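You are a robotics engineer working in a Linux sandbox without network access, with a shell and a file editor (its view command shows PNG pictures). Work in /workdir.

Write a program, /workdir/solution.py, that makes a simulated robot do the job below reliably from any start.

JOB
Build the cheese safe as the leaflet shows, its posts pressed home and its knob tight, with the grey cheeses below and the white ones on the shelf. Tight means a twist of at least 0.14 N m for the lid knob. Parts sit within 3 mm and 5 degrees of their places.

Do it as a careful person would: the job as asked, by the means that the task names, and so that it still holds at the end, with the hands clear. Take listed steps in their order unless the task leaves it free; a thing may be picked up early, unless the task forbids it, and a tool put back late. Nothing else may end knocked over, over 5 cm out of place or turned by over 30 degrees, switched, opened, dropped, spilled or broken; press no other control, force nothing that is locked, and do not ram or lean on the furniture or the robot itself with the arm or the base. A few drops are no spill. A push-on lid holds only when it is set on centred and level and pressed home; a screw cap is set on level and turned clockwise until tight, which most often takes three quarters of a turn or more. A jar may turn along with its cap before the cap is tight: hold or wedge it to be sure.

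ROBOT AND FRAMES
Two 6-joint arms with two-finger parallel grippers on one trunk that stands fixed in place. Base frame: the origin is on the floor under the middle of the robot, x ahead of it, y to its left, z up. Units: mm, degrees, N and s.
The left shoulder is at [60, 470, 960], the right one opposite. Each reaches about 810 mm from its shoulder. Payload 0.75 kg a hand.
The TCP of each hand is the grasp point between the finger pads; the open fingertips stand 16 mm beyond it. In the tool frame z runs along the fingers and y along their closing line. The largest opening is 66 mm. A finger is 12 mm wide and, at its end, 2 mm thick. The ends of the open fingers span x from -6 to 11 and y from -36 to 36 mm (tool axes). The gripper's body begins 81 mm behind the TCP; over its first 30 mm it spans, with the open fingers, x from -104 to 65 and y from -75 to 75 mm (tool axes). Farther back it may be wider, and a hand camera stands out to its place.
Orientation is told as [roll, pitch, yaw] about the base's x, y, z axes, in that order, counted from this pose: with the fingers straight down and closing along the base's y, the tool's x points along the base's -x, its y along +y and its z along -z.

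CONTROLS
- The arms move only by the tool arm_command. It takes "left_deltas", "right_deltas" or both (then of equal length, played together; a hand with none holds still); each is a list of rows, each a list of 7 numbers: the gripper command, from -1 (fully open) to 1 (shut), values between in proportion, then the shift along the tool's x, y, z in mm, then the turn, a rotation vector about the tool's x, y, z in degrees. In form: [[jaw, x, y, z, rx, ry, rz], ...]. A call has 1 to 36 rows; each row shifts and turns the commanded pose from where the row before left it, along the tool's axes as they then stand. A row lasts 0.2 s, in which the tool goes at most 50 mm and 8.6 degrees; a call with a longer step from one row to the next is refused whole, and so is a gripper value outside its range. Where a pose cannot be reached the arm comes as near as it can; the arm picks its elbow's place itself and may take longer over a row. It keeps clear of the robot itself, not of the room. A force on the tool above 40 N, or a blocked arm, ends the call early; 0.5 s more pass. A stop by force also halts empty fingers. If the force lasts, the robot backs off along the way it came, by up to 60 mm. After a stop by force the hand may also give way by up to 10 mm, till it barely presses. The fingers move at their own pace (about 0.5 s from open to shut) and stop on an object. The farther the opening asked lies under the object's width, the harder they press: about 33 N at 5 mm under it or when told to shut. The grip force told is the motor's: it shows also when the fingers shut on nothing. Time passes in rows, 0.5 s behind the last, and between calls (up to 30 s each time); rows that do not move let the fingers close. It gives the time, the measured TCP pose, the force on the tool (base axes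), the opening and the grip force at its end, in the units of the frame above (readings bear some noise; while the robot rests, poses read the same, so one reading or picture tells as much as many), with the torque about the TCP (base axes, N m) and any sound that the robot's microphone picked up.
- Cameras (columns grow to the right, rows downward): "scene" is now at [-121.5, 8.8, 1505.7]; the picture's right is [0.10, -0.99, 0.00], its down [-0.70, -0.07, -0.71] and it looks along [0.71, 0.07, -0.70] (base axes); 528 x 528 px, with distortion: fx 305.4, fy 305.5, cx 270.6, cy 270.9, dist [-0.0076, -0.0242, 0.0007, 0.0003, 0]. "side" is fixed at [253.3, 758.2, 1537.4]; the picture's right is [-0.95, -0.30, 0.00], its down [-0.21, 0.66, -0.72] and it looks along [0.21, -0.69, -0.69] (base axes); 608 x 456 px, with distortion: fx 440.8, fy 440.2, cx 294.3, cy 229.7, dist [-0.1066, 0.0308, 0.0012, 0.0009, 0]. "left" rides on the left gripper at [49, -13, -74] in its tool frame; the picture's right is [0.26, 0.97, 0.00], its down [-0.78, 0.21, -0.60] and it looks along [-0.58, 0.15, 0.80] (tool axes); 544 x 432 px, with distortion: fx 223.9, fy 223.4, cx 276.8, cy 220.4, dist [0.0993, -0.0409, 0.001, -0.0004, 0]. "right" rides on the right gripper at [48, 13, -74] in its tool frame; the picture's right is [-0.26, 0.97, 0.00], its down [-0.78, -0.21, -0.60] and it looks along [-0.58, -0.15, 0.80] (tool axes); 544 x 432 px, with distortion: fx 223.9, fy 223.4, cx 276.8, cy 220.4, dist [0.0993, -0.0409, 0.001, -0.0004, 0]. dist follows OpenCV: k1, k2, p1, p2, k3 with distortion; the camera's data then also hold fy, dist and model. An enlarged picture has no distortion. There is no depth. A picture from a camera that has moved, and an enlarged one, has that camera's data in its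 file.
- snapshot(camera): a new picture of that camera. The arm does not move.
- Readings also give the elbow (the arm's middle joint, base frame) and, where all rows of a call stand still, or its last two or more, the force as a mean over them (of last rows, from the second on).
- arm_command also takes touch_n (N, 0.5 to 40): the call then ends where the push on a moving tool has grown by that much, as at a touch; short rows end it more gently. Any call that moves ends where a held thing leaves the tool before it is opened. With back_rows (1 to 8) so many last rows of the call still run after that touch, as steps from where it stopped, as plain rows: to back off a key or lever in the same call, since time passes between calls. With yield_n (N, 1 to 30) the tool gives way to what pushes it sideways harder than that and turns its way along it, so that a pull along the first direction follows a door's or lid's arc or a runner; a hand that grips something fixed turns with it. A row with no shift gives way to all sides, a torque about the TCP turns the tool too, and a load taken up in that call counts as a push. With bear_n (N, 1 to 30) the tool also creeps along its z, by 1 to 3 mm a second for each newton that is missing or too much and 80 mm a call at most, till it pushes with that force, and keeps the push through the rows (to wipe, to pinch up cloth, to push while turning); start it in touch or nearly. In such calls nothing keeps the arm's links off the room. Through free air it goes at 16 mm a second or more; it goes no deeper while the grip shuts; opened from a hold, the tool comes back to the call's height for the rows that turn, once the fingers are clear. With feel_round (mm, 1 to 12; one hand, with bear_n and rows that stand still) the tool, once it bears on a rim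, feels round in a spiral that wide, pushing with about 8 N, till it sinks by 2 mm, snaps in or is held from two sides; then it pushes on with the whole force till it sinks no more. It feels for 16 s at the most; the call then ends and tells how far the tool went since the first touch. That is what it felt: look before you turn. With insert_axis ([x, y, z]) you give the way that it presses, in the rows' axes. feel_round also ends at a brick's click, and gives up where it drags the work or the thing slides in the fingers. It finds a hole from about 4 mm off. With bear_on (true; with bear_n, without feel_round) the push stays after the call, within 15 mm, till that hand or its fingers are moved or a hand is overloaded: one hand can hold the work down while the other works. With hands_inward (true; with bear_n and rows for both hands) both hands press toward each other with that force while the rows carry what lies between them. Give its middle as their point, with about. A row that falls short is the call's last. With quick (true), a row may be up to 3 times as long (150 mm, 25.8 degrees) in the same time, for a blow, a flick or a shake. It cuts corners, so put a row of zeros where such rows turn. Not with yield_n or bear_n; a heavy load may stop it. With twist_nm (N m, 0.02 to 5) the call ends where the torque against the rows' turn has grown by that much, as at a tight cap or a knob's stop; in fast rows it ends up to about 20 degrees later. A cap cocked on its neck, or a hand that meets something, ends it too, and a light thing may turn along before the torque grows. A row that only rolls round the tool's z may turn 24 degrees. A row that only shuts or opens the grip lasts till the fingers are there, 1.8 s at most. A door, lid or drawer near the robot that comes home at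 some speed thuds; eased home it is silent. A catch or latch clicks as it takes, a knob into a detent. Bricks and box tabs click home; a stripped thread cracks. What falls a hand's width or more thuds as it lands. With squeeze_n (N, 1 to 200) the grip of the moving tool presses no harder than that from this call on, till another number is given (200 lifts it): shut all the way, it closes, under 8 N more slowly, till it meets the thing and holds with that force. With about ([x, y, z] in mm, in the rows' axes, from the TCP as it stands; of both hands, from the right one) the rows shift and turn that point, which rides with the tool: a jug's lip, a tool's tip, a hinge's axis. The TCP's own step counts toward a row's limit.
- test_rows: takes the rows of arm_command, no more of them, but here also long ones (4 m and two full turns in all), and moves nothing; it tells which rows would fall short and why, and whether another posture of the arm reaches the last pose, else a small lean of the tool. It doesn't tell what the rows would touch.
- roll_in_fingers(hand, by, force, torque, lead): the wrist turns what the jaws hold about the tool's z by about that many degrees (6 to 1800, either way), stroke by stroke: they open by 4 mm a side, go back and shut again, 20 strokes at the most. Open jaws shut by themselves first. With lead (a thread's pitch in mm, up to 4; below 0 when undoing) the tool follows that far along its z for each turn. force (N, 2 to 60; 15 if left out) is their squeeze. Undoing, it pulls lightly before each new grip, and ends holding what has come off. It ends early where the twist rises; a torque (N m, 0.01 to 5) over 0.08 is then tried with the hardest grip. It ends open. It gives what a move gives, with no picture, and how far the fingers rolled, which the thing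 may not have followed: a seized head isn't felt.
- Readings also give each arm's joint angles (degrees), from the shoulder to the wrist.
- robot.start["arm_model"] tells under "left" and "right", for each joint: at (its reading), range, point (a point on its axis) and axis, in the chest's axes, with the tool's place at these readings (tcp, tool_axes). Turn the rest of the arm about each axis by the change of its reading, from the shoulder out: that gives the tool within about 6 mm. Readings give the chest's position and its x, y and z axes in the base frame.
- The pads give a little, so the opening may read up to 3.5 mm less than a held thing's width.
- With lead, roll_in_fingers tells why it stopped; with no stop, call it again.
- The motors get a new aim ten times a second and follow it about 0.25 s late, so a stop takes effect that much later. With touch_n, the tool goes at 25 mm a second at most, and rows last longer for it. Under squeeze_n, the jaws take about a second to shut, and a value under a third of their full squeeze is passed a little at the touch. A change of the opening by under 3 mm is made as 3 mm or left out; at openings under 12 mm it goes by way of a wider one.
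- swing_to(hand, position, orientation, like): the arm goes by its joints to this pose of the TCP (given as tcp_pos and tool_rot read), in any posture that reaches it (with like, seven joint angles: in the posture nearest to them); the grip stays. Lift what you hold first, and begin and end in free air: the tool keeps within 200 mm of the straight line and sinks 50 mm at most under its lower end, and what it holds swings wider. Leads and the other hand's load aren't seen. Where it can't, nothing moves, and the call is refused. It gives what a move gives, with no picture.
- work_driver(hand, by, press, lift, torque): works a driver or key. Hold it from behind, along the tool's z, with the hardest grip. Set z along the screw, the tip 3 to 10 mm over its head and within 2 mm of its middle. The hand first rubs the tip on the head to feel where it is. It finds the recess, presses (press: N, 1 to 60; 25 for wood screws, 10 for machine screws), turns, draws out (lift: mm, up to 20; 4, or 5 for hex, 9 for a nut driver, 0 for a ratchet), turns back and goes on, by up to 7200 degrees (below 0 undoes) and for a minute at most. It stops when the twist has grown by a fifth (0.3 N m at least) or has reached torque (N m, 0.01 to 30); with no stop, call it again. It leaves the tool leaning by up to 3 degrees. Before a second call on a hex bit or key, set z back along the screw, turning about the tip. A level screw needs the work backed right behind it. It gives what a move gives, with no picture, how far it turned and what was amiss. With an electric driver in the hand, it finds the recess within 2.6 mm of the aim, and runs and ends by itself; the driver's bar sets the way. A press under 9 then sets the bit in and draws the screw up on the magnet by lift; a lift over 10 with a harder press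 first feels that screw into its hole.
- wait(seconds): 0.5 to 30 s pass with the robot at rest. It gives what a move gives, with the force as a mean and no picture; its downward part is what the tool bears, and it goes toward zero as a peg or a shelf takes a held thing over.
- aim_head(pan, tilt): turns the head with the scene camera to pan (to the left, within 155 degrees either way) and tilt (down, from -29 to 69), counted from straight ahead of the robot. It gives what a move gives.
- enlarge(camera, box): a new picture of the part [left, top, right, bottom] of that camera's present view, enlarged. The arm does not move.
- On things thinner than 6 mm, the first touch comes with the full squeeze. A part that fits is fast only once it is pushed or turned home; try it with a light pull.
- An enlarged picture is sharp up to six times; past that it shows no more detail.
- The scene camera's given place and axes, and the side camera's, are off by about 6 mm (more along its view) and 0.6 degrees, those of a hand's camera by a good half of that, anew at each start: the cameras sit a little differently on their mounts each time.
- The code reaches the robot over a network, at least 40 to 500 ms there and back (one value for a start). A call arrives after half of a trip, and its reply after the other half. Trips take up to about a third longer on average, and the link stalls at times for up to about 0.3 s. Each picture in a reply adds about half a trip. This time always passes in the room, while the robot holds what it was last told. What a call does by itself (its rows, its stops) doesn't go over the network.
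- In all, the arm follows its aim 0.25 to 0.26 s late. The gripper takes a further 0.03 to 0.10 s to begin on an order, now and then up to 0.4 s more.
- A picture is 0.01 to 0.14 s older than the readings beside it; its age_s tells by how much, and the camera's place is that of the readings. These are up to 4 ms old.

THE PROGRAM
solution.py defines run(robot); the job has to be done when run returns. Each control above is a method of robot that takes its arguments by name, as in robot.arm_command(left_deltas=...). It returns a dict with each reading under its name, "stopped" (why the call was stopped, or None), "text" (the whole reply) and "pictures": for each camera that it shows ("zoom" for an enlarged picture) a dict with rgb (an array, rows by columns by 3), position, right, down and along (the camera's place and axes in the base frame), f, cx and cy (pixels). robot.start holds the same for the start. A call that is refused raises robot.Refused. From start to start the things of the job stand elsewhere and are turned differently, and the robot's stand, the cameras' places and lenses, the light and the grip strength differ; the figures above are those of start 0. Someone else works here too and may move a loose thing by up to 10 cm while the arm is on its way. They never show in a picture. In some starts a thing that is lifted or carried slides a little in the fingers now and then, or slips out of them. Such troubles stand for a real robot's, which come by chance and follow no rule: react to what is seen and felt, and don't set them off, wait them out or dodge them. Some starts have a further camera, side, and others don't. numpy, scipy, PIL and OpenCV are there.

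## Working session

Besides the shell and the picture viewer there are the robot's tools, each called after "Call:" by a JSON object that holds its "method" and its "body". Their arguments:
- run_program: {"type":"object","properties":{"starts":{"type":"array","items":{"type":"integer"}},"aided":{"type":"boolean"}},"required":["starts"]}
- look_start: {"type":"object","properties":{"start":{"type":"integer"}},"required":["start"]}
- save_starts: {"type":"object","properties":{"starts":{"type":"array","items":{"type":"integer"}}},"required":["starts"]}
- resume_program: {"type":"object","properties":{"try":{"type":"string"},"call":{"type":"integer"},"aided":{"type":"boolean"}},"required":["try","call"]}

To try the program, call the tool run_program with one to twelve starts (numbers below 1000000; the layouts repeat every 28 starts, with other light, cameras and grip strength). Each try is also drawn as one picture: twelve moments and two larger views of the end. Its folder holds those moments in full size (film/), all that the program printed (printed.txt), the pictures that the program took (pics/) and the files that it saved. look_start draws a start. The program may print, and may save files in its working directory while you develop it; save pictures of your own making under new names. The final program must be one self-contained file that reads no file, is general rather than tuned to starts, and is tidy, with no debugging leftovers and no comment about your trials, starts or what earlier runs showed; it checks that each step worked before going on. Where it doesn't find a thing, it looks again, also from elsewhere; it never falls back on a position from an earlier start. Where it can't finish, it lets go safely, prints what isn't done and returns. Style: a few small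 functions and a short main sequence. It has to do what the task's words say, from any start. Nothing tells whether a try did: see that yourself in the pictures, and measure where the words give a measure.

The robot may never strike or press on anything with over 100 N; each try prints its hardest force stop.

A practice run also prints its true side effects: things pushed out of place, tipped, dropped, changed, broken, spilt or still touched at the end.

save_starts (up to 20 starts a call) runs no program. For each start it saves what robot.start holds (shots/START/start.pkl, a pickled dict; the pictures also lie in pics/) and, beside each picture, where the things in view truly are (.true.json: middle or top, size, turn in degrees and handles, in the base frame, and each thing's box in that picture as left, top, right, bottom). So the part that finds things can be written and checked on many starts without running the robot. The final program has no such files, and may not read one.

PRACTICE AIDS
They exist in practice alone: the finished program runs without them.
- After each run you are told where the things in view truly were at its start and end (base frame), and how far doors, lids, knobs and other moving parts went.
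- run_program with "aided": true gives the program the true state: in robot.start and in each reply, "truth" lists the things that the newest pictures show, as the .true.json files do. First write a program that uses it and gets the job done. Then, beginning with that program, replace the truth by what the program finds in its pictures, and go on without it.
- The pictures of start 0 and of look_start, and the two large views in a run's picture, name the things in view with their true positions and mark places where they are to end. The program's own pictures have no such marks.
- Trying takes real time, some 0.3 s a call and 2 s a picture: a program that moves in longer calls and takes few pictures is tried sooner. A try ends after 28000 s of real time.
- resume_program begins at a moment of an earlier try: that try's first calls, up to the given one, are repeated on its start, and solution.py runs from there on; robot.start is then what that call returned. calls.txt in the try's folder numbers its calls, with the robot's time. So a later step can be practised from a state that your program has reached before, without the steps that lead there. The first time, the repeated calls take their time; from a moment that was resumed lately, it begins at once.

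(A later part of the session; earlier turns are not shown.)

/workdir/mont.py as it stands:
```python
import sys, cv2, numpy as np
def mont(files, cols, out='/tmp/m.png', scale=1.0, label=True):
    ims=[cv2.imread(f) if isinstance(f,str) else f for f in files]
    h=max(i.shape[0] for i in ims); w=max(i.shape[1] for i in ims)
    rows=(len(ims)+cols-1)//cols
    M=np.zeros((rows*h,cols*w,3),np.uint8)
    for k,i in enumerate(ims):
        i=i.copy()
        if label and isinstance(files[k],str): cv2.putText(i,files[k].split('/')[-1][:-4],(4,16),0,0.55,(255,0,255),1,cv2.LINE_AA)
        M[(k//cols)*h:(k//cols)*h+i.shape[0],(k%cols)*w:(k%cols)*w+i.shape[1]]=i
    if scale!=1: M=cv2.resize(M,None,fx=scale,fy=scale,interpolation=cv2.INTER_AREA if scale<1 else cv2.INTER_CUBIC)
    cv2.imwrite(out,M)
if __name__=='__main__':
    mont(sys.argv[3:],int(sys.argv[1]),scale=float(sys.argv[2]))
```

```bash
cd /workdir/runs/035_start219/pics && python3 ../../../mont.py 4 0.62 1856_zoom.png 1864_zoom.png 1882_zoom.png 1903_zoom.png 1855_zoom.png 1863_zoom.png 1881_zoom.png 1902_zoom.png 1923_zoom.png 1942_zoom.png 1964_zoom.png 1985_zoom.png 1922_zoom.png 1941_zoom.png 1963_zoom.png 1984_zoom.png; cat /workdir/src/40_arm.py
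```

```text
# ---------------------------------------------------------------- the arms

DOWN = np.diag([-1., 1, -1])
UPPER, CRANK, FOREARM, HAND = 305.9, 11.31, 300., 199.7
LIMITS = np.array([[-175, 175], [-104, 70], [2, 178], [-175, 175], [4, 126], [-175, 175]])
SAG = np.array([0, .15, .14, .55, .3, 0])               # degrees per N m of the arm's own weight
SOFT = np.array([.5, .17, .17, 1., .6, 1.])             # degrees per N m of a push
FRICTION = np.array([.22, .38, .42, .15, .1, .12])      # degrees that a joint trails its command
SLACK = np.array([2, 2, 2, .5, .5, .5])                 # the part of a hand's error that changes with posture
WEIGHTS = {'lid': 5, 'long panel': 1}


def about(axis, degrees):
    c, s = np.cos(np.radians(degrees)), np.sin(np.radians(degrees))
    return np.array([[c, 0, s], [0, 1, 0], [-s, 0, c]] if axis == 1 else [[c, -s, 0], [s, c, 0], [0, 0, 1]])


def apart(one, two):
    """How far two poses lie apart, a degree counting as 3 mm."""
    return np.linalg.norm(step_of(inverse(one) @ two) * (1, 1, 1, 3, 3, 3))


def between(one, two, count):
    """So many poses on the straight way from one to two."""
    step = step_of(inverse(one) @ two)
    return [one @ pose(*np.split(step * k / count, 2)) for k in range(1, count + 1)]


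def read_pose(reading, side):
    turn = Rotation.from_euler('xyz', reading[side + '_tool_rot'], degrees=True)
    return pose(reading[side + '_tcp_pos'], turn.as_matrix() @ DOWN)


class Chain:
    """An arm's joints: waist, shoulder, elbow, forearm roll, wrist pitch, wrist roll."""

    def __init__(self, shoulder):
        self.shoulder, self.sign = np.array(shoulder, float), -np.sign(shoulder[1])

    def links(self, q):
        """The tool's pose, a point on each joint's axis, and the axes."""
        waist = about(2, self.sign * q[0])
        fore = waist @ about(1, q[1] + q[2])
        elbow = self.shoulder + UPPER * (waist @ about(1, q[1] + CRANK))[:, 2]
        wrist = elbow + FOREARM * fore[:, 2]
        rolled = fore @ about(2, self.sign * q[3])
        tool = rolled @ about(1, q[4]) @ about(2, self.sign * q[5])
        axes = [(0, 0, self.sign), waist[:, 1], waist[:, 1], self.sign * fore[:, 2], rolled[:, 1], self.sign * tool[:, 2]]
        points = [self.shoulder, self.shoulder, elbow, wrist, wrist, wrist]
        return pose(wrist + HAND * tool[:, 2], tool), np.array(points), np.array(axes)

    def tool(self, q):
        return self.links(q)[0]

    def rates(self, q):
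        """The tool's shift and turn (base axes) for a degree of each joint."""
        tool, points, axes = self.links(q)
        return np.vstack([np.radians(np.cross(axes, tool[:3, 3] - points)).T, axes.T])

    def weight(self, q, load):
        """The torque (N m) of the arm's own weight and its load about each joint."""
        tool, points, axes = self.links(q)
        masses = [((points[1] + points[2]) / 2, 8, 2), ((points[2] + points[3]) / 2, 9, 4),
                  (carry(tool, (0, 0, -100)), 9, 6), (tool[:3, 3], load, 6)]
        return sum((np.cross(at - points, (0, 0, -newton / 1000)) * axes).sum(1) * (np.arange(6) < carriers)
                   for at, newton, carriers in masses)

    def spare(self, tool):
        """How much farther the wrist could reach."""
        return UPPER + FOREARM - np.linalg.norm(carry(tool, (0, 0, -HAND)) - self.shoulder)

    def joints(self, tool, like=None):
        """The joint angles for a tool pose (or as near as the arm reaches), with the wrist posed like that."""
        x, y, z = carry(tool, (0, 0, -HAND)) - self.shoulder
        far = np.sqrt(x * x + y * y + z * z)
        bend = np.arccos(np.clip((far ** 2 - UPPER ** 2 - FOREARM ** 2) / (2 * UPPER * FOREARM), -1, 1))
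        lift = np.degrees(np.arccos(z / far) - np.arcsin(FOREARM * np.sin(bend) / far))
        waist, bend = np.degrees([np.arctan2(y, x), bend])
        R = (about(2, waist) @ about(1, lift + bend)).T @ tool[:3, :3]
        roll, pitch, twist = np.degrees(np.arctan2([R[1, 2], np.hypot(*R[:2, 2]), R[2, 1]], [R[0, 2], R[2, 2], -R[2, 0]]))
        both = [np.array([self.sign * waist, lift - CRANK, bend + CRANK, wrap(self.sign * roll + k), pitch * s,
                          wrap(self.sign * twist + k)]) for k, s in ((0, 1), (180, -1))]
        return both[0] if like is None else min(both, key=lambda q: np.abs(q - like).sum())


class Arm(Body):
    """An arm whose joints read wrong by unknown offsets; its hand rides on it with some slack."""

    def __init__(self, robot, side, belief):
        super().__init__(side)
        self.robot, self.belief, self.chain = robot, belief, Chain((60, 470 if side == 'left' else -470, 960))
        self.hand = Body('hand', GRIPPER, parent=self)
        self.fingers = [Body('finger', finger_shape(sign), parent=self.hand) for sign in (1, -1)]
        picture = robot.start['pictures'][side]
        self.camera = Camera(side, picture, inverse(read_pose(robot.start, side)) @ picture_pose(picture), self.hand)
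        self.mount, self.jaw, self.heard = self.camera.local, WIDEST, ''
        self.other = self.load = self.command = self.q = None
        self.offsets, self.way, self.moved, self.trim = np.zeros(6), np.zeros(6), np.zeros(6), np.zeros((3, 6))
        self.read(robot.start)
        self.seen_from = self.local
        belief.doubt(self, (1.5, .3, .3, 3.5, 1.6, 1.3))
        belief.doubt(self.hand, SLACK)
        belief.doubt(self.camera, (3, 3, 4, .4, .4, .4))

    @property
    def joints(self):
        return self.chain.joints(self.hand.pose, self.q)

    @property
    def parts(self):
        _, points, axes = self.chain.links(self.q + self.offsets)
        ways = unit(np.diff(points[1:4], axis=0))
        limbs = [pose(at, np.c_[np.cross(axes[1], way), axes[1], way]) for at, way in zip(points[1:], ways)]
        return [self.hand, *self.fingers] + [Body('limb', LIMB, T) for T in limbs]

    @property
    def pinch(self):
        return self.hand.pose @ pose((3, 0, 6))

    def rates(self):
        return np.vstack([self.local[:3, :3].T @ part for part in np.split(self.chain.rates(self.q + self.offsets), 2)])

    def nudge(self, step):
        self.offsets = self.offsets + step
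        self.local = self.chain.tool(self.q + self.offsets)

    def stand_at(self, tool):
        self.q = self.chain.joints(tool, self.q)
        self.nudge(0)

    def read(self, reply):
        self.q = np.delete(reply[self.name + '_joint angles'], 2)
        self.stand_at(read_pose(reply, self.name))
        self.opening, self.twist = reply[self.name + '_opening'], reply[self.name + '_torque'][2]
        self.heard += reply.get('heard') or ''
        for finger, sign in zip(self.fingers, (1, -1)):
            finger.local = pose((0, sign * self.opening / 2, 0))

    def view(self, points=None, most=2.5):
        """A picture from the hand's camera. What was known of the slack fades with the way since the last one."""
        picture = self.camera.shoot(self.robot, points, most)
        self.stand_at(picture_pose(picture) @ inverse(self.mount))
        keep = np.exp(-(apart(self.seen_from, self.local) / 170) ** 2 / 2 - .01)
        self.hand.local, self.seen_from = pose(*np.split(keep * step_of(self.hand.local), 2)), self.local
        self.belief.doubt(self.hand, SLACK * np.sqrt(1 - keep ** 2), keep)
        return View(picture, self.camera)

    def lag(self, q, way):
        """How far the command has to lead joints that move that way."""
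        weight = self.chain.weight(q, WEIGHTS.get(self.load and self.load.name, 0))
        friction = FRICTION + .3 * SAG * np.abs(weight) * (0, 1, 0, 0, 0, 0)
        return way * friction - SAG * weight + self.trim[np.sign(way).astype(int), np.arange(6)]

    def learn_lag(self, gain):
        """After a move through free air, notes by how much the joints have missed their aims."""
        miss = self.chain.joints(self.command, self.q) - self.q - self.lag(self.q, self.way)
        self.trim[self.way.astype(int), np.arange(6)] += gain * np.clip(miss, -.4, .4) * (self.moved > .1)

    def swing(self, command):
        """Tells the commanded pose outright, where rows only change it. Returns the reply, or None if refused."""
        angles = Rotation.from_matrix(command[:3, :3] @ DOWN).as_euler('xyz', degrees=True)
        with suppress(self.robot.Refused):
            reply = self.robot.swing_to(hand=self.name, position=command[:3, 3].tolist(), orientation=angles.tolist(),
                                        like=np.insert(self.q, 2, 0).tolist())
            self.command = command
            self.read(reply)
            return reply

    def rest(self):
        """Commands the pose that leaves the arm at rest where it is."""
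        self.command = self.chain.tool(self.q)
        self.swing(self.chain.tool(self.q + self.lag(self.q, 0 * self.way)))

    def heed(self, reply):
        """Reads the reply to a move; after one that was cut short, both arms are set at rest."""
        for arm in (self, self.other):
            arm.read(reply)
        if reply['stopped'] or 'out of reach' in reply['text']:
            for arm in (self, self.other):
                arm.rest()
            raise Trouble(reply['stopped'] or 'the arm fell short')

    def commands(self, path, push=(0, 0, 0)):
        """The commanded poses that lead the true hand along the path while it pushes with that force."""
        at, self.moved, out = self.q, np.zeros(6), []
        for T in path:
            q = self.chain.joints(T @ inverse(self.hand.local), at + self.offsets) - self.offsets
            torque = np.degrees(self.chain.rates(q + self.offsets)[:3].T @ push) / 1000
            moves = np.abs(q - at) > .03
            way = np.where(moves, np.sign(q - at), self.way)
            if not out and (way != self.way).any():
                out.append(self.chain.tool(at + self.lag(at, way) + SOFT * torque))
            self.moved = np.where(way == self.way, self.moved, 0) + np.abs(q - at) * moves
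            at, self.way = np.where(moves, q, at), way
            out.append(self.chain.tool(at + self.lag(at, way) + SOFT * torque))
        return out

    def row(self, goal):
        step, self.command = step_of(inverse(self.command) @ goal), goal
        return [1 - 2 * self.jaw / WIDEST, *step.tolist()]

    def follow(self, path, push=(0, 0, 0)):
        drive({self: self.commands(path, push)})

    def line_to(self, goal, gap):
        return between(self.hand.pose, goal, int(apart(self.hand.pose, goal) / gap) + 1)

    def glide(self, goal, push=(0, 0, 0)):
        self.follow(self.line_to(goal, 12), push)

    def inch(self, goal, push=(0, 0, 0)):
        """Goes slowly to the goal. The last of the way is swung, which is steadier than rows."""
        path = self.line_to(goal, 4)[:-2]
        if path:
            self.follow(path, push)
        for command in self.commands([goal], push):
            reply = self.swing(command)
            if reply is None:
                drive({self: [command]})
            else:
                self.heed(reply)

    def settle(self, goal, point=(0, 0, 0), within=.7, upright=.8):
        """Goes to the goal, and corrects till that point of the tool is there; a miss in height counts less."""
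        for _ in range(4):
            self.inch(goal)
            self.learn_lag(.45)
            miss = np.linalg.norm((carry(self.hand.pose, point) - carry(goal, point)) * (1, 1, upright))
            if miss < within:
                break
        return miss

    def grip(self, opening, **how):
        self.jaw = opening
        drive({self: [self.command] * 2}, **how)


def drive(commands, **how):
    """Sends the arms through their commanded poses, together."""
    rows = {arm: [] for arm in commands}
    for goals in zip(*commands.values()):
        count = int(max(apart(arm.command, goal) for arm, goal in zip(commands, goals)) / 25) + 1
        for arm, goal in zip(commands, goals):
            rows[arm] += [arm.row(T) for T in between(arm.command, goal, count)]
    for k in range(0, len(rows[arm]), 36):
        arm.heed(arm.robot.arm_command(**{a.name + '_deltas': r[k:k + 36] for a, r in rows.items()}, **how))
```

View /tmp/m.png

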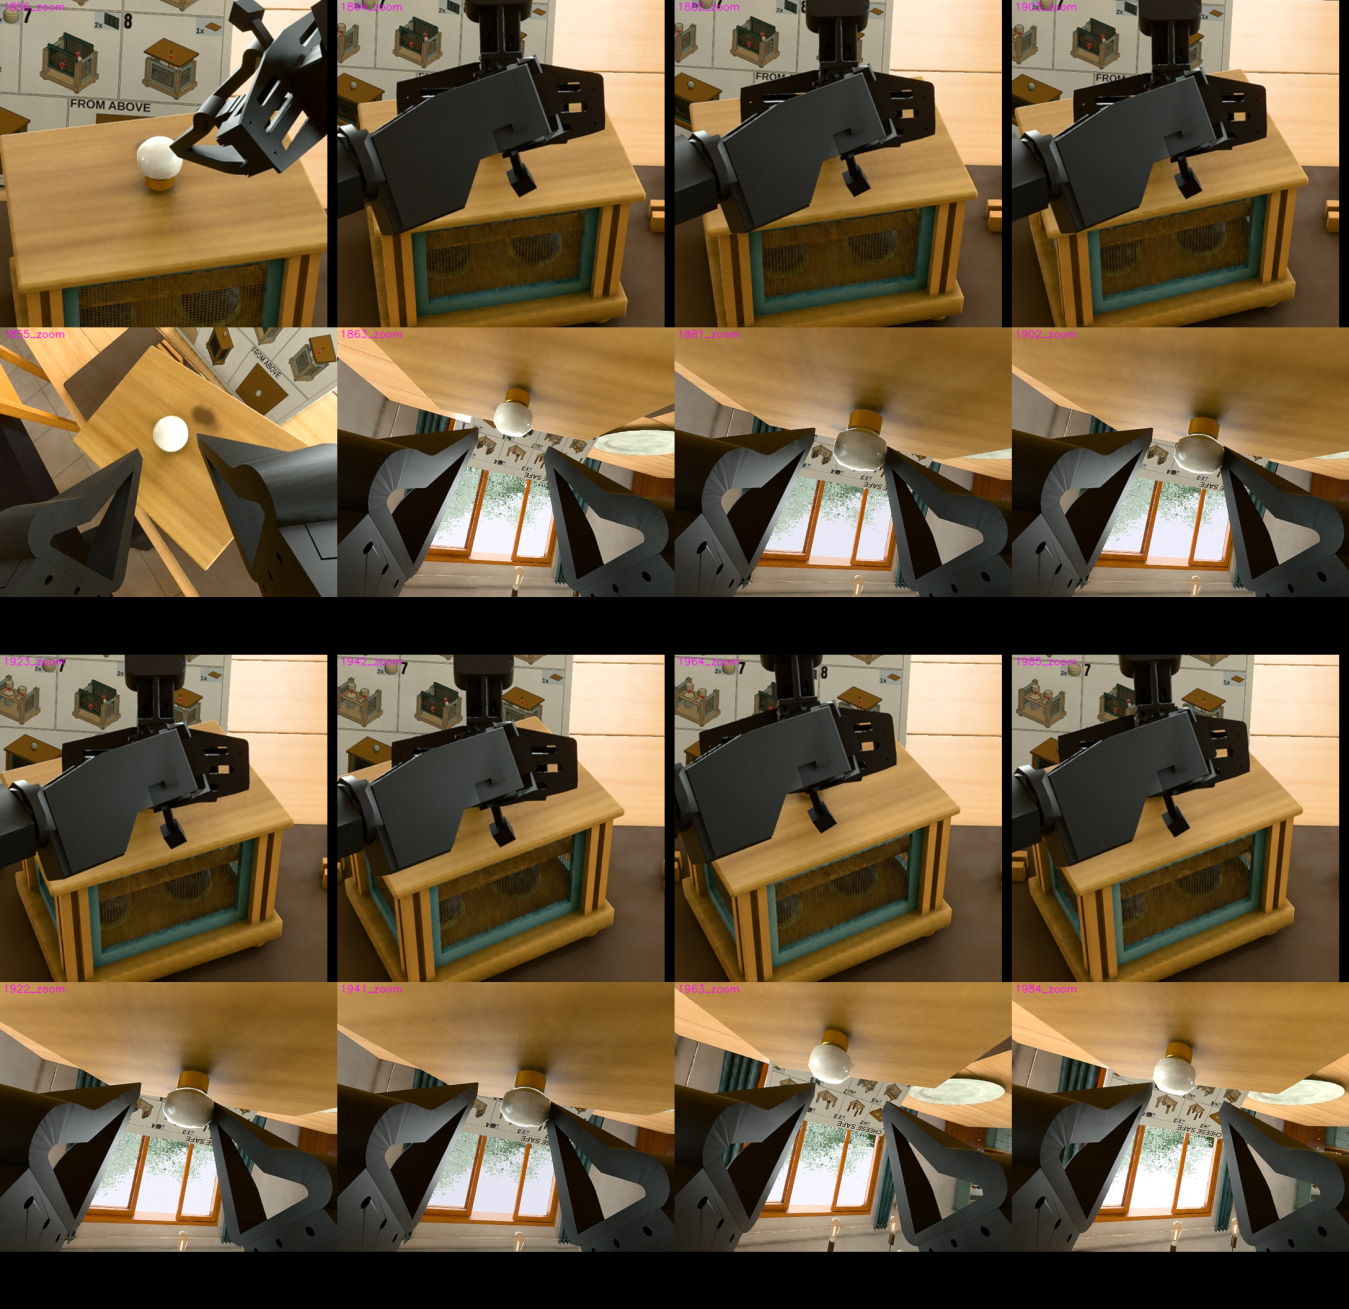

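```bash
cd /workdir && cat dev/debug.py | head -120; grep -n "STEP 18" -A60 runs/032_start147/log.txt | cut -c1-230 | head -90
```

```text
# ================================================================ dev only
import pickle, time, os, warnings, traceback
warnings.filterwarnings('ignore')
np.set_printoptions(precision=2, suppress=True, linewidth=220)
LOG = []
NAMES = {'cheese safe base':'base','corner post':'post','end panel':'end panel','long panel':'long panel','slatted shelf':'shelf','grey goat cheese':'grey cheese','white goat cheese':'white cheese','cheese safe lid':'lid','lid knob':'knob'}
class Spy:
    Refused = None
    def __init__(s, robot):
        s.r, s.start, s.n, s.truth, s.last, s.Refused, s.pics = robot, robot.start, 0, robot.start.get('truth'), robot.start, robot.Refused, 0
    def __getattr__(s, k):
        if k.startswith('__') or k == 'r': raise AttributeError(k)
        def call(**a):
            s.n += 1
            r = getattr(s.r, k)(**a)
            if r.get('truth'): s.truth = r['truth']
            if 'clock' in r: s.last = r
            if k == 'enlarge': s.pics += 1
            extra = [l for l in r['text'].split('\n') if k != 'enlarge' and not l.startswith(('clock', 'left_', 'right_', 'chest', 'head pan', 'truth', 'left joints', 'right joints', 'taken'))]
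            if extra or r.get('stopped'): log('TEXT', k, r.get('stopped'), [e[:200] for e in extra], repr(r.get('heard')))
            return r
        return call
    def __getstate__(s): return dict(n=s.n, truth=s.truth, last={k: v for k, v in s.last.items() if k != 'pictures'}, pics=s.pics)
SPY = None
def log(*a):
    with open('log.txt', 'a') as f: print('%4d %6.1f' % (SPY.n, SPY.last['clock']) if SPY else '', *a, file=f)
def overlay(fit, view):
    s = 2
    im = cv2.resize(view.rgb[..., ::-1].copy(), None, fx=s, fy=s, interpolation=cv2.INTER_CUBIC) if getattr(view, 'im', None) is None else view.im
    for m, h in fit.met.items():
        if m.view is view:
            for p, ok in zip(view.project(carry(m.body.pose, m.own))[0], h):
                cv2.circle(im, tuple(int(x) for x in np.clip((p + .5) * s - .5, -999, 9999) * 16), 20, (255, 0, 0) if ok else (0, 0, 255), -1, cv2.LINE_AA, 4)
    view.im = im
    os.makedirs('ov', exist_ok=True)
    cv2.imwrite('ov/%04d.jpg' % view.n, im, [1, 80])
_view = View.__init__
def view_init(s, *a): _view(s, *a); s.n = SPY.n if SPY else 0
View.__init__ = view_init
_polish = Fit.polish
def polish(s, *a, **k):
    _polish(s, *a, **k)
    if len(s.free) == 1 and s.free[0].parent is None and s.free[0].shape: return s
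    per = ' '.join('%s:%d/%.2f' % (b.name[:5], *s.count(b)) for b in s.seen if s.count(b)[0])
    sh = s.shift.reshape(-1, 6)
    big = ' '.join('%s(%.1f,%.1f)' % (b.name[:5], np.linalg.norm(x[:3]), np.linalg.norm(x[3:])) for b, x in zip(s.free, sh) if np.abs(x * (1, 1, 1, 2, 2, 2)).max() > .5)
    log('  fit', [v.name[0] + '%d' % v.f for v in s.views], per, '|', big, '| chi %.0f' % (s.shift @ np.linalg.solve(s.prior, s.shift) if len(sh) else 0))
    for v in s.views: overlay(s, v)
    return s
Fit.polish = polish
def force(s): return np.array(SPY.last[s.name + '_ft_force'])
def logged(name):
    fn = getattr(Arm, name)
    def wrapper(s, goal, *a, **k):
        fn(s, goal, *a, **k)
        h, T = s.hand.pose, goal[-1] if name == 'follow' else goal
        log('  move' if name == 'follow' else '  inch', s.name[0], len(goal) if name == 'follow' else 0, 'at', h[:3, 3].round(1), 'err', h[:3, 3] - T[:3, 3], step_of(h @ inverse(T))[3:], 'F', force(s), 'op', s.opening, *[np.round(x, 1) for x in (*a, *k.values()) if np.any(x)])
    setattr(Arm, name, wrapper)
logged('follow'); logged('inch')
_swing = Arm.swing
def swing(s, command):
    out = _swing(s, command)
    if out is None: log('REFUSED swing')
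    return out
Arm.swing = swing
_settle = Arm.settle
def settle(s, *a, **k):
    n = SPY.n; out = _settle(s, *a, **k); log('  settled %.2f' % out, SPY.n - n, 'trim', s.trim[1:, :3].round(2).tolist()); return out
Arm.settle = settle
def true_pose(t):
    c, n = t['centre'], NAMES.get(t['name']); z0, z1 = t['foot_top_z']
    return n, {'base': spin(t['yaw'] + 90, (*c[:2], z1)), 'post': spin(t['yaw'], (*c[:2], z1 - 130)), 'end panel': pose((c[0] + 6.7, c[1], z0), (0, -1.9, 0)), 'long panel': spin(t['yaw'] + 90, (*c[:2], z0)),
            'shelf': spin(t['yaw'], (*c[:2], z0)), 'lid': spin(t['yaw'] + 90, (*c[:2], z0))}.get(n, spin(0, (*c[:2], z0)))
def report(bench, tag=''):
    log('STATE', tag, 'offs', *[a.offsets for a in bench.arms], 'cam', *[step_of(inverse(a.mount) @ a.camera.local) for a in bench.arms], 'eye', step_of(bench.eye.local), 'table', bench.table.at[2].round(1))
def register():
    import sys, types
    m = sys.modules['sol'] = types.ModuleType('sol')
    for k, v in list(globals().items()):
        if isinstance(v, type) and v.__module__ in (__name__, 'sol', 'builtins') and k[0].isupper(): v.__module__ = 'sol'; setattr(m, k, v)
def save(bench, tag):
    os.makedirs('ck', exist_ok=True); pickle.dump(bench, open('ck/%s.pkl' % tag, 'wb')); log('CHECKPOINT', tag, 'call', SPY.n)
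def begin(robot, ck=None):
    global SPY
    SPY = Spy(robot); register()
    if ck is None: return Bench(SPY)
    bench = pickle.load(open(ck, 'rb'))
    SPY.n = bench.robot.__dict__['n']; bench.robot = SPY
    for a in bench.arms: a.robot = SPY
    for a in bench.arms: a.read(robot.start if 'left_joint angles' in robot.start else SPY.wait(seconds=.5))
    for t in bench.things: t.shape = SHAPES[t.name]
    bench.lost = dict(bench.lost)
    if isinstance(bench.mounted, list): bench.mounted, bench.misses = dict(enumerate(bench.mounted)), []
    bench.arms[0].other, bench.arms[1].other = bench.arms[::-1]
    return bench
_match = Bench.match
def match(s, views, seen, *a):
    out = _match(s, views, seen, *a)
    os.makedirs('views', exist_ok=True)
    for v in views:
        bodies = s.things + [p for a in s.arms for p in (a.hand, *a.fingers)]
        pickle.dump(dict(name=v.name, rgb=cv2.imencode('.jpg', v.rgb[..., ::-1], [1, 97])[1], f=v.f, cx=v.axis[0], cy=v.axis[1], T=v.pose, bodies=[(b.name, b.pose, b.parent.name) for b in bodies], truth=SPY.truth), open('views/%04d.pkl' % v.n, 'wb'))
    return out
Bench.match = match
def truth(*names): log('TRUTH', [(NAMES[t['name']], *t['centre'], t['tilt'], t['yaw']) for t in SPY.truth or [] if NAMES.get(t['name']) in names])
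def traced(name, after=None):
    fn = globals()[name]
    def wrapper(*a, **k):
        log('>', name); t = time.time()
        out = fn(*a, **k)
        if after: after(out, *a)
        return out
    globals()[name] = wrapper
def rel(plan): return step_of(inverse(plan.place.pose) @ plan.thing.pose)
def told(p, *a):
    T, U = p.thing.pose @ p.pick, p.place.pose @ p.grip
    log('PLAN', p.thing.name, p.arm.name, 'final' if p.final else 'RELAY', 'cost %.1f' % p.cost, 'grip', p.grip[:3, 3], 'tilt %.0f' % (180 - lean_of(T)), 'roll', 180 * int(T[2, 0] > 0), 'head', *['%.0f' % np.degrees(np.arctan2(X[1, 2], X[0, 2])) for X in (T, U)], 'spare', *['%.0f' % p.arm.chain.spare(X) for X in (T, U)], 'slide %.0f' % p.slide)
traced('choose', told)
for _n in ('line_up', 'sink', 'set_on_stud'): traced(_n, lambda out, *a: (log('REL', out, a[2:], rel(a[1])), near_truth(a[1])))
1935:1446 1857.0 STEP 18 tightening the knob
1936-1449 1869.7   move r 36 at [ 410.  -690.3 1136. ] err [-0.65 -1.22  0.85] [-0.21 -0.34 -0.18] F [ 3.  -0.4  1.5] op 43.7
1937-1451 1877.7   move l 32 at [ 511.7   25.3 1021. ] err [-0.67 -1.37  0.29] [-0.04 -0.04  0.09] F [ 2.8 -4.9 -0.4] op 51.1
1938-1451 1877.7 > look_at_lid
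1939-1453 1877.7   fit ['l221'] lid:96/0.93 knob:44/0.91 | hand(3.0,0.3) lid(0.7,0.1) | chi 4
1940-1453 1877.7   fit ['s1422'] base:59/0.88 lid:109/0.70 post:102/0.96 post:104/0.96 post:11/0.73 long :111/0.93 | lid(3.1,1.6) | chi 29
1941-1453 1877.7 LID [  1.31  -2.08 121.71  -0.     0.6   -1.23] [([537.0, 39.0, 805.0], -73.0), ([536.0, 37.0, 961.0], -73.0)]
1942-1454 1881.3   move l 9 at [542.5  26.8 999.9] err [ 2.36  0.46 -0.05] [-0.45  0.06  0.23] F [-3.1  4.6 -1.4] op 51.1
1943-1456 1882.9   inch l 0 at [546.3  26.4 996.1] err [ 0.28 -0.41  1.39] [ 0.02 -0.29 -0.04] F [-2.9  2.4 -0.1] op 51.1
1944-1458 1884.5   inch l 0 at [545.6  26.4 991.5] err [-0.42 -0.34 -3.19] [ 0.43  0.15 -0.31] F [ 0.8 -1.1  1.2] op 51.1
1945-1460 1886.0   inch l 0 at [546.9  27.6 997.4] err [0.87 0.78 2.68] [-0.29  0.17  0.55] F [-0.7  0.8 -1.2] op 51.1
1946-1462 1887.6   inch l 0 at [547.4  27.1 997.3] err [1.43 0.36 2.63] [-0.5  -0.25  0.44] F [ 2.2 -4.4  0.5] op 51.1
1947-1462 1887.6   settled 2.57 9 trim [[0.05, 0.09, 0.05], [-0.17, -0.01, 0.17]]
1948-1463 1889.4 TWIST 0
1949-1464 1890.8   move l 3 at [545.4  28.3 997.6] err [ 1.41 -0.74  2.9 ] [-0.47 -0.34 -0.02] F [ 6.3 -6.   0.6] op 32.2 [ 0  0 -2]
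1950-1464 1890.8 TWIST 0.07
1951-1465 1892.0   move l 3 at [544.9  27.8 998. ] err [ 0.85 -1.47  3.28] [-0.48 -0.3   0.18] F [ 6.8 -6.   0.8] op 32.2 [ 0  0 -2]
1952-1465 1892.0 TWIST 0.09
1953-1466 1893.1   move l 3 at [544.3  26.5 998. ] err [ 0.14 -2.89  3.28] [-0.37 -0.38  0.05] F [ 5.6 -6.2 -0.3] op 32.2 [ 0  0 -2]
1954-1466 1893.1 TWIST 0.07
1955-1467 1894.3   move l 3 at [543.4  26.1 998.4] err [-0.93 -3.54  3.69] [-0.43 -0.62 -0.16] F [ 5.9 -7.4  1.2] op 32.0 [ 0  0 -2]
1956-1467 1894.3 TWIST 0.04
1957-1468 1895.5   move l 3 at [542.5  25.9 998.1] err [-1.94 -3.83  3.34] [-0.26 -0.72 -0.52] F [-0.8  0.   3.5] op 32.0 [ 0  0 -2]
1958-1468 1895.5 TWIST 0.05
1959-1469 1896.7   move l 3 at [541.7  25.5 997.5] err [-2.92 -4.38  2.82] [-0.09 -0.15 -0.18] F [-3.6  0.7  3.3] op 32.0 [ 0  0 -2]
1960-1469 1896.7 TWIST 0.04
1961-1470 1897.8   move l 3 at [540.5  25.6 997. ] err [-4.24 -4.29  2.24] [-0.43 -0.23 -0.24] F [-5.5  2.6  3.1] op 31.7 [ 0  0 -2]
1962-1470 1897.8 TWIST 0.03
1963-1471 1899.0   move l 3 at [540.1  25.4 996.1] err [-4.89 -4.56  1.42] [-0.14 -0.12 -0.46] F [-6.8  3.2  2.1] op 31.7 [ 0  0 -2]
1964-1471 1899.0 TWIST 0.08
1965-1472 1900.0   move l 2 at [540.4  25.5 995.8] err [-4.61 -4.46  1.1 ] [-0.22 -0.04 -0.31] F [-6.   3.2  3.1] op 31.7 [ 0  0 -2]
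1966-1473 1901.2 TWIST 0.08
1967-1474 1905.8   move l 10 at [545.3  25.9 993.3] err [-0.64 -0.84 -1.44] [ 0.13 -0.08 -0.29] F [-2.3  3.8 -0.2] op 51.8
1968-1474 1905.8 > look_at_lid
1969-1476 1905.8   fit ['l221'] lid:70/0.91 knob:62/0.90 | hand(1.2,0.2) base(0.7,0.1) lid(1.9,0.1) | chi 10
1970-1476 1905.8   fit ['s1439'] base:51/0.94 lid:107/0.87 post:102/0.97 post:101/0.99 post:8/0.88 long :113/0.94 | base(0.9,0.2) lid(4.3,0.7) | chi 37
1971-1476 1905.8 LID [  6.67  -0.11 121.62   0.02   0.6   -0.59] [([537.0, 39.0, 805.0], -73.0), ([538.0, 39.0, 961.0], -74.0)]
1972-1478 1908.3   inch l 0 at [551.4  30.2 995.2] err [ 0.9  -0.14  0.2 ] [-0.23 -0.09  0.07] F [ 3.9 -4.8 -0.2] op 51.8
1973-1478 1908.3   settled 0.93 2 trim [[0.05, 0.09, 0.11], [-0.14, -0.05, 0.17]]
1974-1480 1911.5   move l 3 at [547.8  30.  996.1] err [4.04 1.05 1.16] [-0.31 -0.31  0.14] F [ 9.  -8.   1.2] op 31.5 [ 0  0 -2]
1975-1480 1911.5 TWIST 0.08
1976-1481 1912.7   move l 3 at [545.9  28.8 996.3] err [ 2.02 -0.32  1.3 ] [-0.39 -0.59 -0.16] F [ 7.  -8.7 -0.3] op 31.5 [ 0  0 -2]
1977-1481 1912.7 TWIST 0.07
1978-1482 1913.9   move l 3 at [544.4  27.4 996.7] err [ 0.43 -1.87  1.76] [-0.13 -0.24  0.01] F [ 6.  -7.2 -0.1] op 31.5 [ 0  0 -2]
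1979-1482 1913.9 TWIST 0.06
1980-1483 1915.0   move l 3 at [543.2  26.6 996.8] err [-0.82 -2.82  1.82] [-0.28 -0.58 -0.26] F [ 7.2 -9.   1. ] op 31.5 [ 0  0 -2]
1981-1483 1915.0 TWIST 0.08
1982-1484 1916.2   move l 3 at [541.8  25.9 996.7] err [-2.39 -3.73  1.71] [ 0.06 -0.43 -0.21] F [-0.9 -2.1  1.5] op 31.5 [ 0  0 -2]
1983-1484 1916.2 TWIST 0.03
1984-1485 1917.4   move l 3 at [540.7  25.2 996.1] err [-3.67 -4.51  1.19] [-0.14 -0.01 -0.37] F [-3.5  2.   2.2] op 31.5 [ 0  0 -2]
1985-1485 1917.4 TWIST 0.05
1986-1486 1918.7   move l 3 at [538.5  25.  995.4] err [-6.   -4.85  0.47] [-0.2   0.06 -0.75] F [-4.9  1.3  0.9] op 31.3 [ 0  0 -2]
1987-1486 1918.7 TWIST 0.05
1988-1487 1920.0   move l 3 at [538.9  24.5 994.7] err [-5.82 -5.32 -0.22] [-0.17  0.1  -0.75] F [-6.6  3.4  2.2] op 31.1 [ 0  0 -2]
1989-1487 1920.0 TWIST 0.08
1990-1488 1920.9   move l 2 at [537.8  24.7 994.3] err [-6.99 -5.16 -0.63] [-0.23  0.18 -0.6 ] F [-7.2  2.8  1.9] op 31.1 [ 0  0 -2]
1991-1489 1922.1 TWIST 0.12
1992-1490 1926.7   move l 10 at [550.6  30.7 993.6] err [ 0.1   0.31 -1.34] [ 0.07  0.14 -0.25] F [-2.8  3.7 -0.3] op 52.2
1993-1490 1926.7 > look_at_lid
1994-1492 1926.7   fit ['l221'] lid:67/0.90 knob:69/0.78 | base(0.8,0.1) lid(2.2,0.1) knob(0.2,0.6) | chi 10
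1995-1492 1926.7   fit ['s1439'] base:39/0.97 lid:109/0.93 post:110/0.93 post:101/0.94 post:7/1.00 long :110/0.94 | base(2.7,0.6) lid(3.4,0.4) | chi 34
```

```bash
cd /workdir && cat src/20_shapes.py | sed -n 1,89p; grep -n "def grip_at" -A8 src/*.py; grep -n "def aim" -A8 src/*.py; grep -n "def strain" -A12 src/*.py; cat /tmp/lid.py | head -50
```

```text
# ---------------------------------------------------------------- the kit and the gripper

POST_HIGH, TENON, HIGH, POST_X, POST_Y, DISC_Y = 130, 16, 128, 65, 95, 45
BASE_HIGH, FOOT, LEDGE_HIGH, SHELF_THICK, LID_UNDER, LID_TOP, STUD = 42, 14, 68.6, 4.6, 8, 16.6, 10
CORNERS = box((POST_X, -POST_X), (POST_Y, -POST_Y), [0])
STAND, ROW = ((-16, 16), (-110, 110), (0, TENON)), (-90, -30, 30, 90)
STUD_BLOCK = lathe((3.5, LID_TOP), (3.5, 26))


def base_shape():
    holes = [corner + 7.3 * np.array([[1, 1, 0], [-1, 1, 0], [-1, -1, 0], [1, -1, 0]]) for corner in CORNERS]
    return Shape(soft=[rounded((-85, 85), (-115, 115), (-25, 0), 3)],
                 drawn=holes + [ring(28, 0, y=y) for y in (-DISC_Y, DISC_Y)],
                 solids=[((-85, 85), (-115, 115), (-BASE_HIGH, 0), 0)])


def post_blocks():
    horn = np.vstack([box((3.5, 12), (3.5, 12), (0, POST_HIGH - 6)), box((6, 12), (6, 12), [POST_HIGH])])
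    return [carry(spin(yaw), horn) for yaw in (0, 90, 180, 270)] + [box((-6, 6), (-6, 6), (0, POST_HIGH - .2))]


def post_shape():
    tenon = (-7, 7), (-7, 7), (-TENON, 0)
    return Shape(sharp=post_blocks() + [box(*tenon)], solids=[((-12, 12), (-12, 12), (0, POST_HIGH), 0), (*tenon, 0)])


def row_shape():
    return Shape(sharp=[block + (0, y, TENON) for block, y in product(post_blocks(), ROW)] + [box(*STAND)],
                 solids=[(*STAND[:2], (0, TENON + POST_HIGH), 0)])


def panel_shape(half, *ledges):
    inner = half - 17
    stile = np.vstack([box((-3, 3), (inner, half - 3), (0, HIGH)), box((-3, 3), (inner, half), (3, HIGH - 3))])
    rails = [box((-3, 3), (-inner, inner), zs) for zs in ((0, 17), (HIGH - 17, HIGH))]
    return Shape(sharp=[stile, stile * (1, -1, 1)] + rails + [box(*ledge) for ledge in ledges],
                 plain=[box((-.3, .3), (-inner, inner), (17, HIGH - 17))],
                 solids=[(*ranges, 0) for ranges in (((-3, 3), (-half, half), (0, HIGH)), *ledges)])


def shelf_shape():
    slats = [box((-90.5, 90.5), (y - 8.2, y + 8.2), (0, 4)) for y in range(-42, 43, 21)]
    battens = [box((x - 6, x + 6), (-50.5, 50.5), (4, 7)) for x in (-84, 0, 84)]
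    return Shape(sharp=slats + battens, soft=[lathe((6, 7), (6, 23)), lathe((6, 22), (9, 26), (9, 38), (6, 42))],
                 plain=[lathe((28, 4), (28, SHELF_THICK)) + (x, 0, 0) for x in (-DISC_Y, DISC_Y)],
                 drawn=[ring(28, SHELF_THICK, x=x) for x in (-DISC_Y, DISC_Y)],
                 solids=[((-90.5, 90.5), (-50.5, 50.5), (0, 6), 0), ((-9, 9), (-9, 9), (0, 42), 9)])


def lid_shape():
    return Shape(soft=[rounded((-85, 85), (-115, 115), (LID_UNDER, LID_TOP), 1.6), STUD_BLOCK],
                 solids=[((-85, 85), (-115, 115), (LID_UNDER, LID_TOP - 3), 0)])


def round_shape(*profiles, drawn=()):
    radius, high = np.vstack(profiles).max(0)
    return Shape(soft=[lathe(*profile) for profile in profiles], drawn=drawn,
                 solids=[((-radius, radius), (-radius, radius), (0, high), radius)])


def holder_shape(*ranges):
    return Shape(plain=[box(*ranges)], solids=[(*ranges, 0)])


CHEESE = round_shape([(20.3, 0), (23, 3), (24.5, 12), (24.5, 20), (23, 29), (20.3, 32)])
SHAPES = {
    'base': base_shape(), 'post': post_shape(), 'row of posts': row_shape(), 'shelf': shelf_shape(), 'lid': lid_shape(),
    'end panel': panel_shape(58, ((-12.5, -3), (-45, 45), (LEDGE_HIGH - 8, LEDGE_HIGH))), 'long panel': panel_shape(88),
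    'grey cheese': CHEESE, 'white cheese': CHEESE,
    'knob': round_shape([(10, 0), (10, 11)], [(12.3, 14.3), (17, 19.7), (17, 29.7), (12, 36)]),
    'stud': Shape(soft=[STUD_BLOCK]), 'rack': holder_shape((-11, 11), (-40, 40), (0, 21)), 'stand': holder_shape(*STAND),
    'table': holder_shape((300, 1200), (-1000, 1000), (-60, 0))}

WIDEST, TIP = 66, 15.7
FINGER = [taper(((-2, 8.1), (0, 1.5), TIP), ((-20.4, 18), (5.25, 23.9), -35)),
          taper(((-20.4, 18), (5.25, 23.9), -35), ((-28, 30), (6, 29), -56)), box((-26, 28), (6, 24), (-81, -56))]
PALM = [box((-28, 28), (-75, 75), (-104, -80)), box((-58, 28), (-21, 21), (-136, -104)),
        taper(((-104, -60), (-31, 31), -96), ((-100, -56), (-31, 31), -132))]
GRIPPER = Shape(plain=PALM + [lathe((36, -220), (36, -136))],
                solids=[((-104, 66), (-35, 35), (-220, -72), 0), ((-30, 30), (-75, 75), (-104, TIP), 0)])
LIMB = Shape(plain=[lathe((40, 0), (40, 300))], solids=[((-40, 40), (-40, 40), (0, 300), 40)])
FINGER_SKIN = np.vstack([skin(block, 10) for block in FINGER])
PALM_SKIN = np.vstack([skin(block, 14) for block in PALM + [box((44, 66), (-23, 23), (-95, -72))]])


def finger_shape(side):
    blocks = [block * (1, side, 1) for block in FINGER]
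    return Shape(soft=blocks[:1], plain=blocks[1:])

src/50_plan.py:8:def grip_at(point, heading, tilt, roll, depth=4):
src/50_plan.py-9-    """A tool pose with the point between the pads, so far beyond the TCP."""
src/50_plan.py-10-    return pose(point, aim(heading, tilt, roll)) @ pose((-3, 0, -depth))
src/50_plan.py-11-
src/50_plan.py-12-
src/50_plan.py-13-def lifted(T, rise):
src/50_plan.py-14-    return pose((0, 0, rise)) @ T
src/50_plan.py-15-
src/50_plan.py-16-
src/50_plan.py:3:def aim(heading, tilt, roll=0):
src/50_plan.py-4-    """The turn of a tool that leans from straight down by tilt, toward that heading."""
src/50_plan.py-5-    return about(2, heading) @ about(1, -tilt) @ DOWN @ about(2, roll)
src/50_plan.py-6-
src/50_plan.py-7-
src/50_plan.py-8-def grip_at(point, heading, tilt, roll, depth=4):
src/50_plan.py-9-    """A tool pose with the point between the pads, so far beyond the TCP."""
src/50_plan.py-10-    return pose(point, aim(heading, tilt, roll)) @ pose((-3, 0, -depth))
src/50_plan.py-11-
src/50_plan.py:50:def strain(chain, tool):
src/50_plan.py-51-    """The joint angles for a tool pose, and a cost that grows near the ends of the reach and the joints."""
src/50_plan.py-52-    spare, q = chain.spare(tool), chain.joints(tool)
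src/50_plan.py-53-    play = min((q - LIMITS[:, 0]).min(), (LIMITS[:, 1] - q).min())
src/50_plan.py-54-    return q, (12 / spare) ** 2 + (9 / play) ** 2 if spare > 3 and play > 5 else np.inf
src/50_plan.py-55-
src/50_plan.py-56-
src/50_plan.py-57-def station_cost(arm, room, tool, opening, rise, most=np.inf):
src/50_plan.py-58-    """The cost of taking or leaving a thing with this tool pose, and the free pose to come from and go to."""
src/50_plan.py-59-    (q, cost), (high, more) = strain(arm.chain, tool), strain(arm.chain, lifted(tool, rise))
src/50_plan.py-60-    cost = max(cost, more) + (np.abs(q - high).max() / 60) ** 2
src/50_plan.py-61-    if cost >= most:
src/50_plan.py-62-        return np.inf, None
import sys,re,glob; sys.path.insert(0,'dev')
from ck import *
np.set_printoptions(precision=2,suppress=True,linewidth=200)
def rot(a): a=np.radians(a); return np.array([[np.cos(a),-np.sin(a)],[np.sin(a),np.cos(a)]])
def one(run,n,spread,dz):
    v,bodies,parents=loadview(run,n); d=pickle.load(open(f'/workdir/runs/{run}/views/{n:04d}.pkl','rb'))
    T={t['name']:t for t in d['truth']}
    if 'cheese safe base' not in T or 'cheese safe lid' not in T: return None
    tb,tl=T['cheese safe base'],T['cheese safe lid']; t=(np.array(tl['centre'][:2])-tb['centre'][:2])@rot(tb['yaw']+90)
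    base=[b for b in bodies if b.name=='base'][0]; lid=[b for b in bodies if b.name=='lid'][0]
    on=[b for b in bodies if b.name in('post','end panel','long panel')]
    for b in on: b.put(b.pose,base)
    lid.put(base.pose@pose((0,0,122+dz)),base)
    B=Belief(); B.doubt(base,(.6,.6,.3,.1,.1,.4)); B.doubt(lid,spread)
    B.learn(Fit([v],[base]+on,bodies,B).search().polish())
    f=Fit([v],[lid],bodies,B).polish(dz_reach); B.learn(f)
    s=step_of(lid.local); return np.r_[s[:2]-t,s[2]-122,t,f.count(lid)[1]]
for spread,dz,dz_reach in (((1.3,1.3,.1,.05,.05,1),0,(2,1.3)),((1.3,1.3,.1,.05,.05,1),0,(3,2,1.3))):
  All=[]
  for f in sorted(glob.glob('runs/032*/log.txt')):
    run=f.split('/')[1]; ns=[int(l.split()[0]) for l in open(f) if ' LID ' in l]
    R=[r for r in (one(run,n,spread,dz) for n in ns[::2]+ns[-1:]) if r is not None]
    if R: R=np.array(R); All.append(R); print(run,len(R),R.mean(0),'sd',R[:,:2].std(0),'max',np.abs(R[:,:2]).max(0))
  A=np.vstack(All); print('ALL',A.mean(0),A.std(0)[:2],'slope',[np.polyfit(A[:,3+k],A[:,k]+A[:,3+k],1) for k in (0,1)])
```

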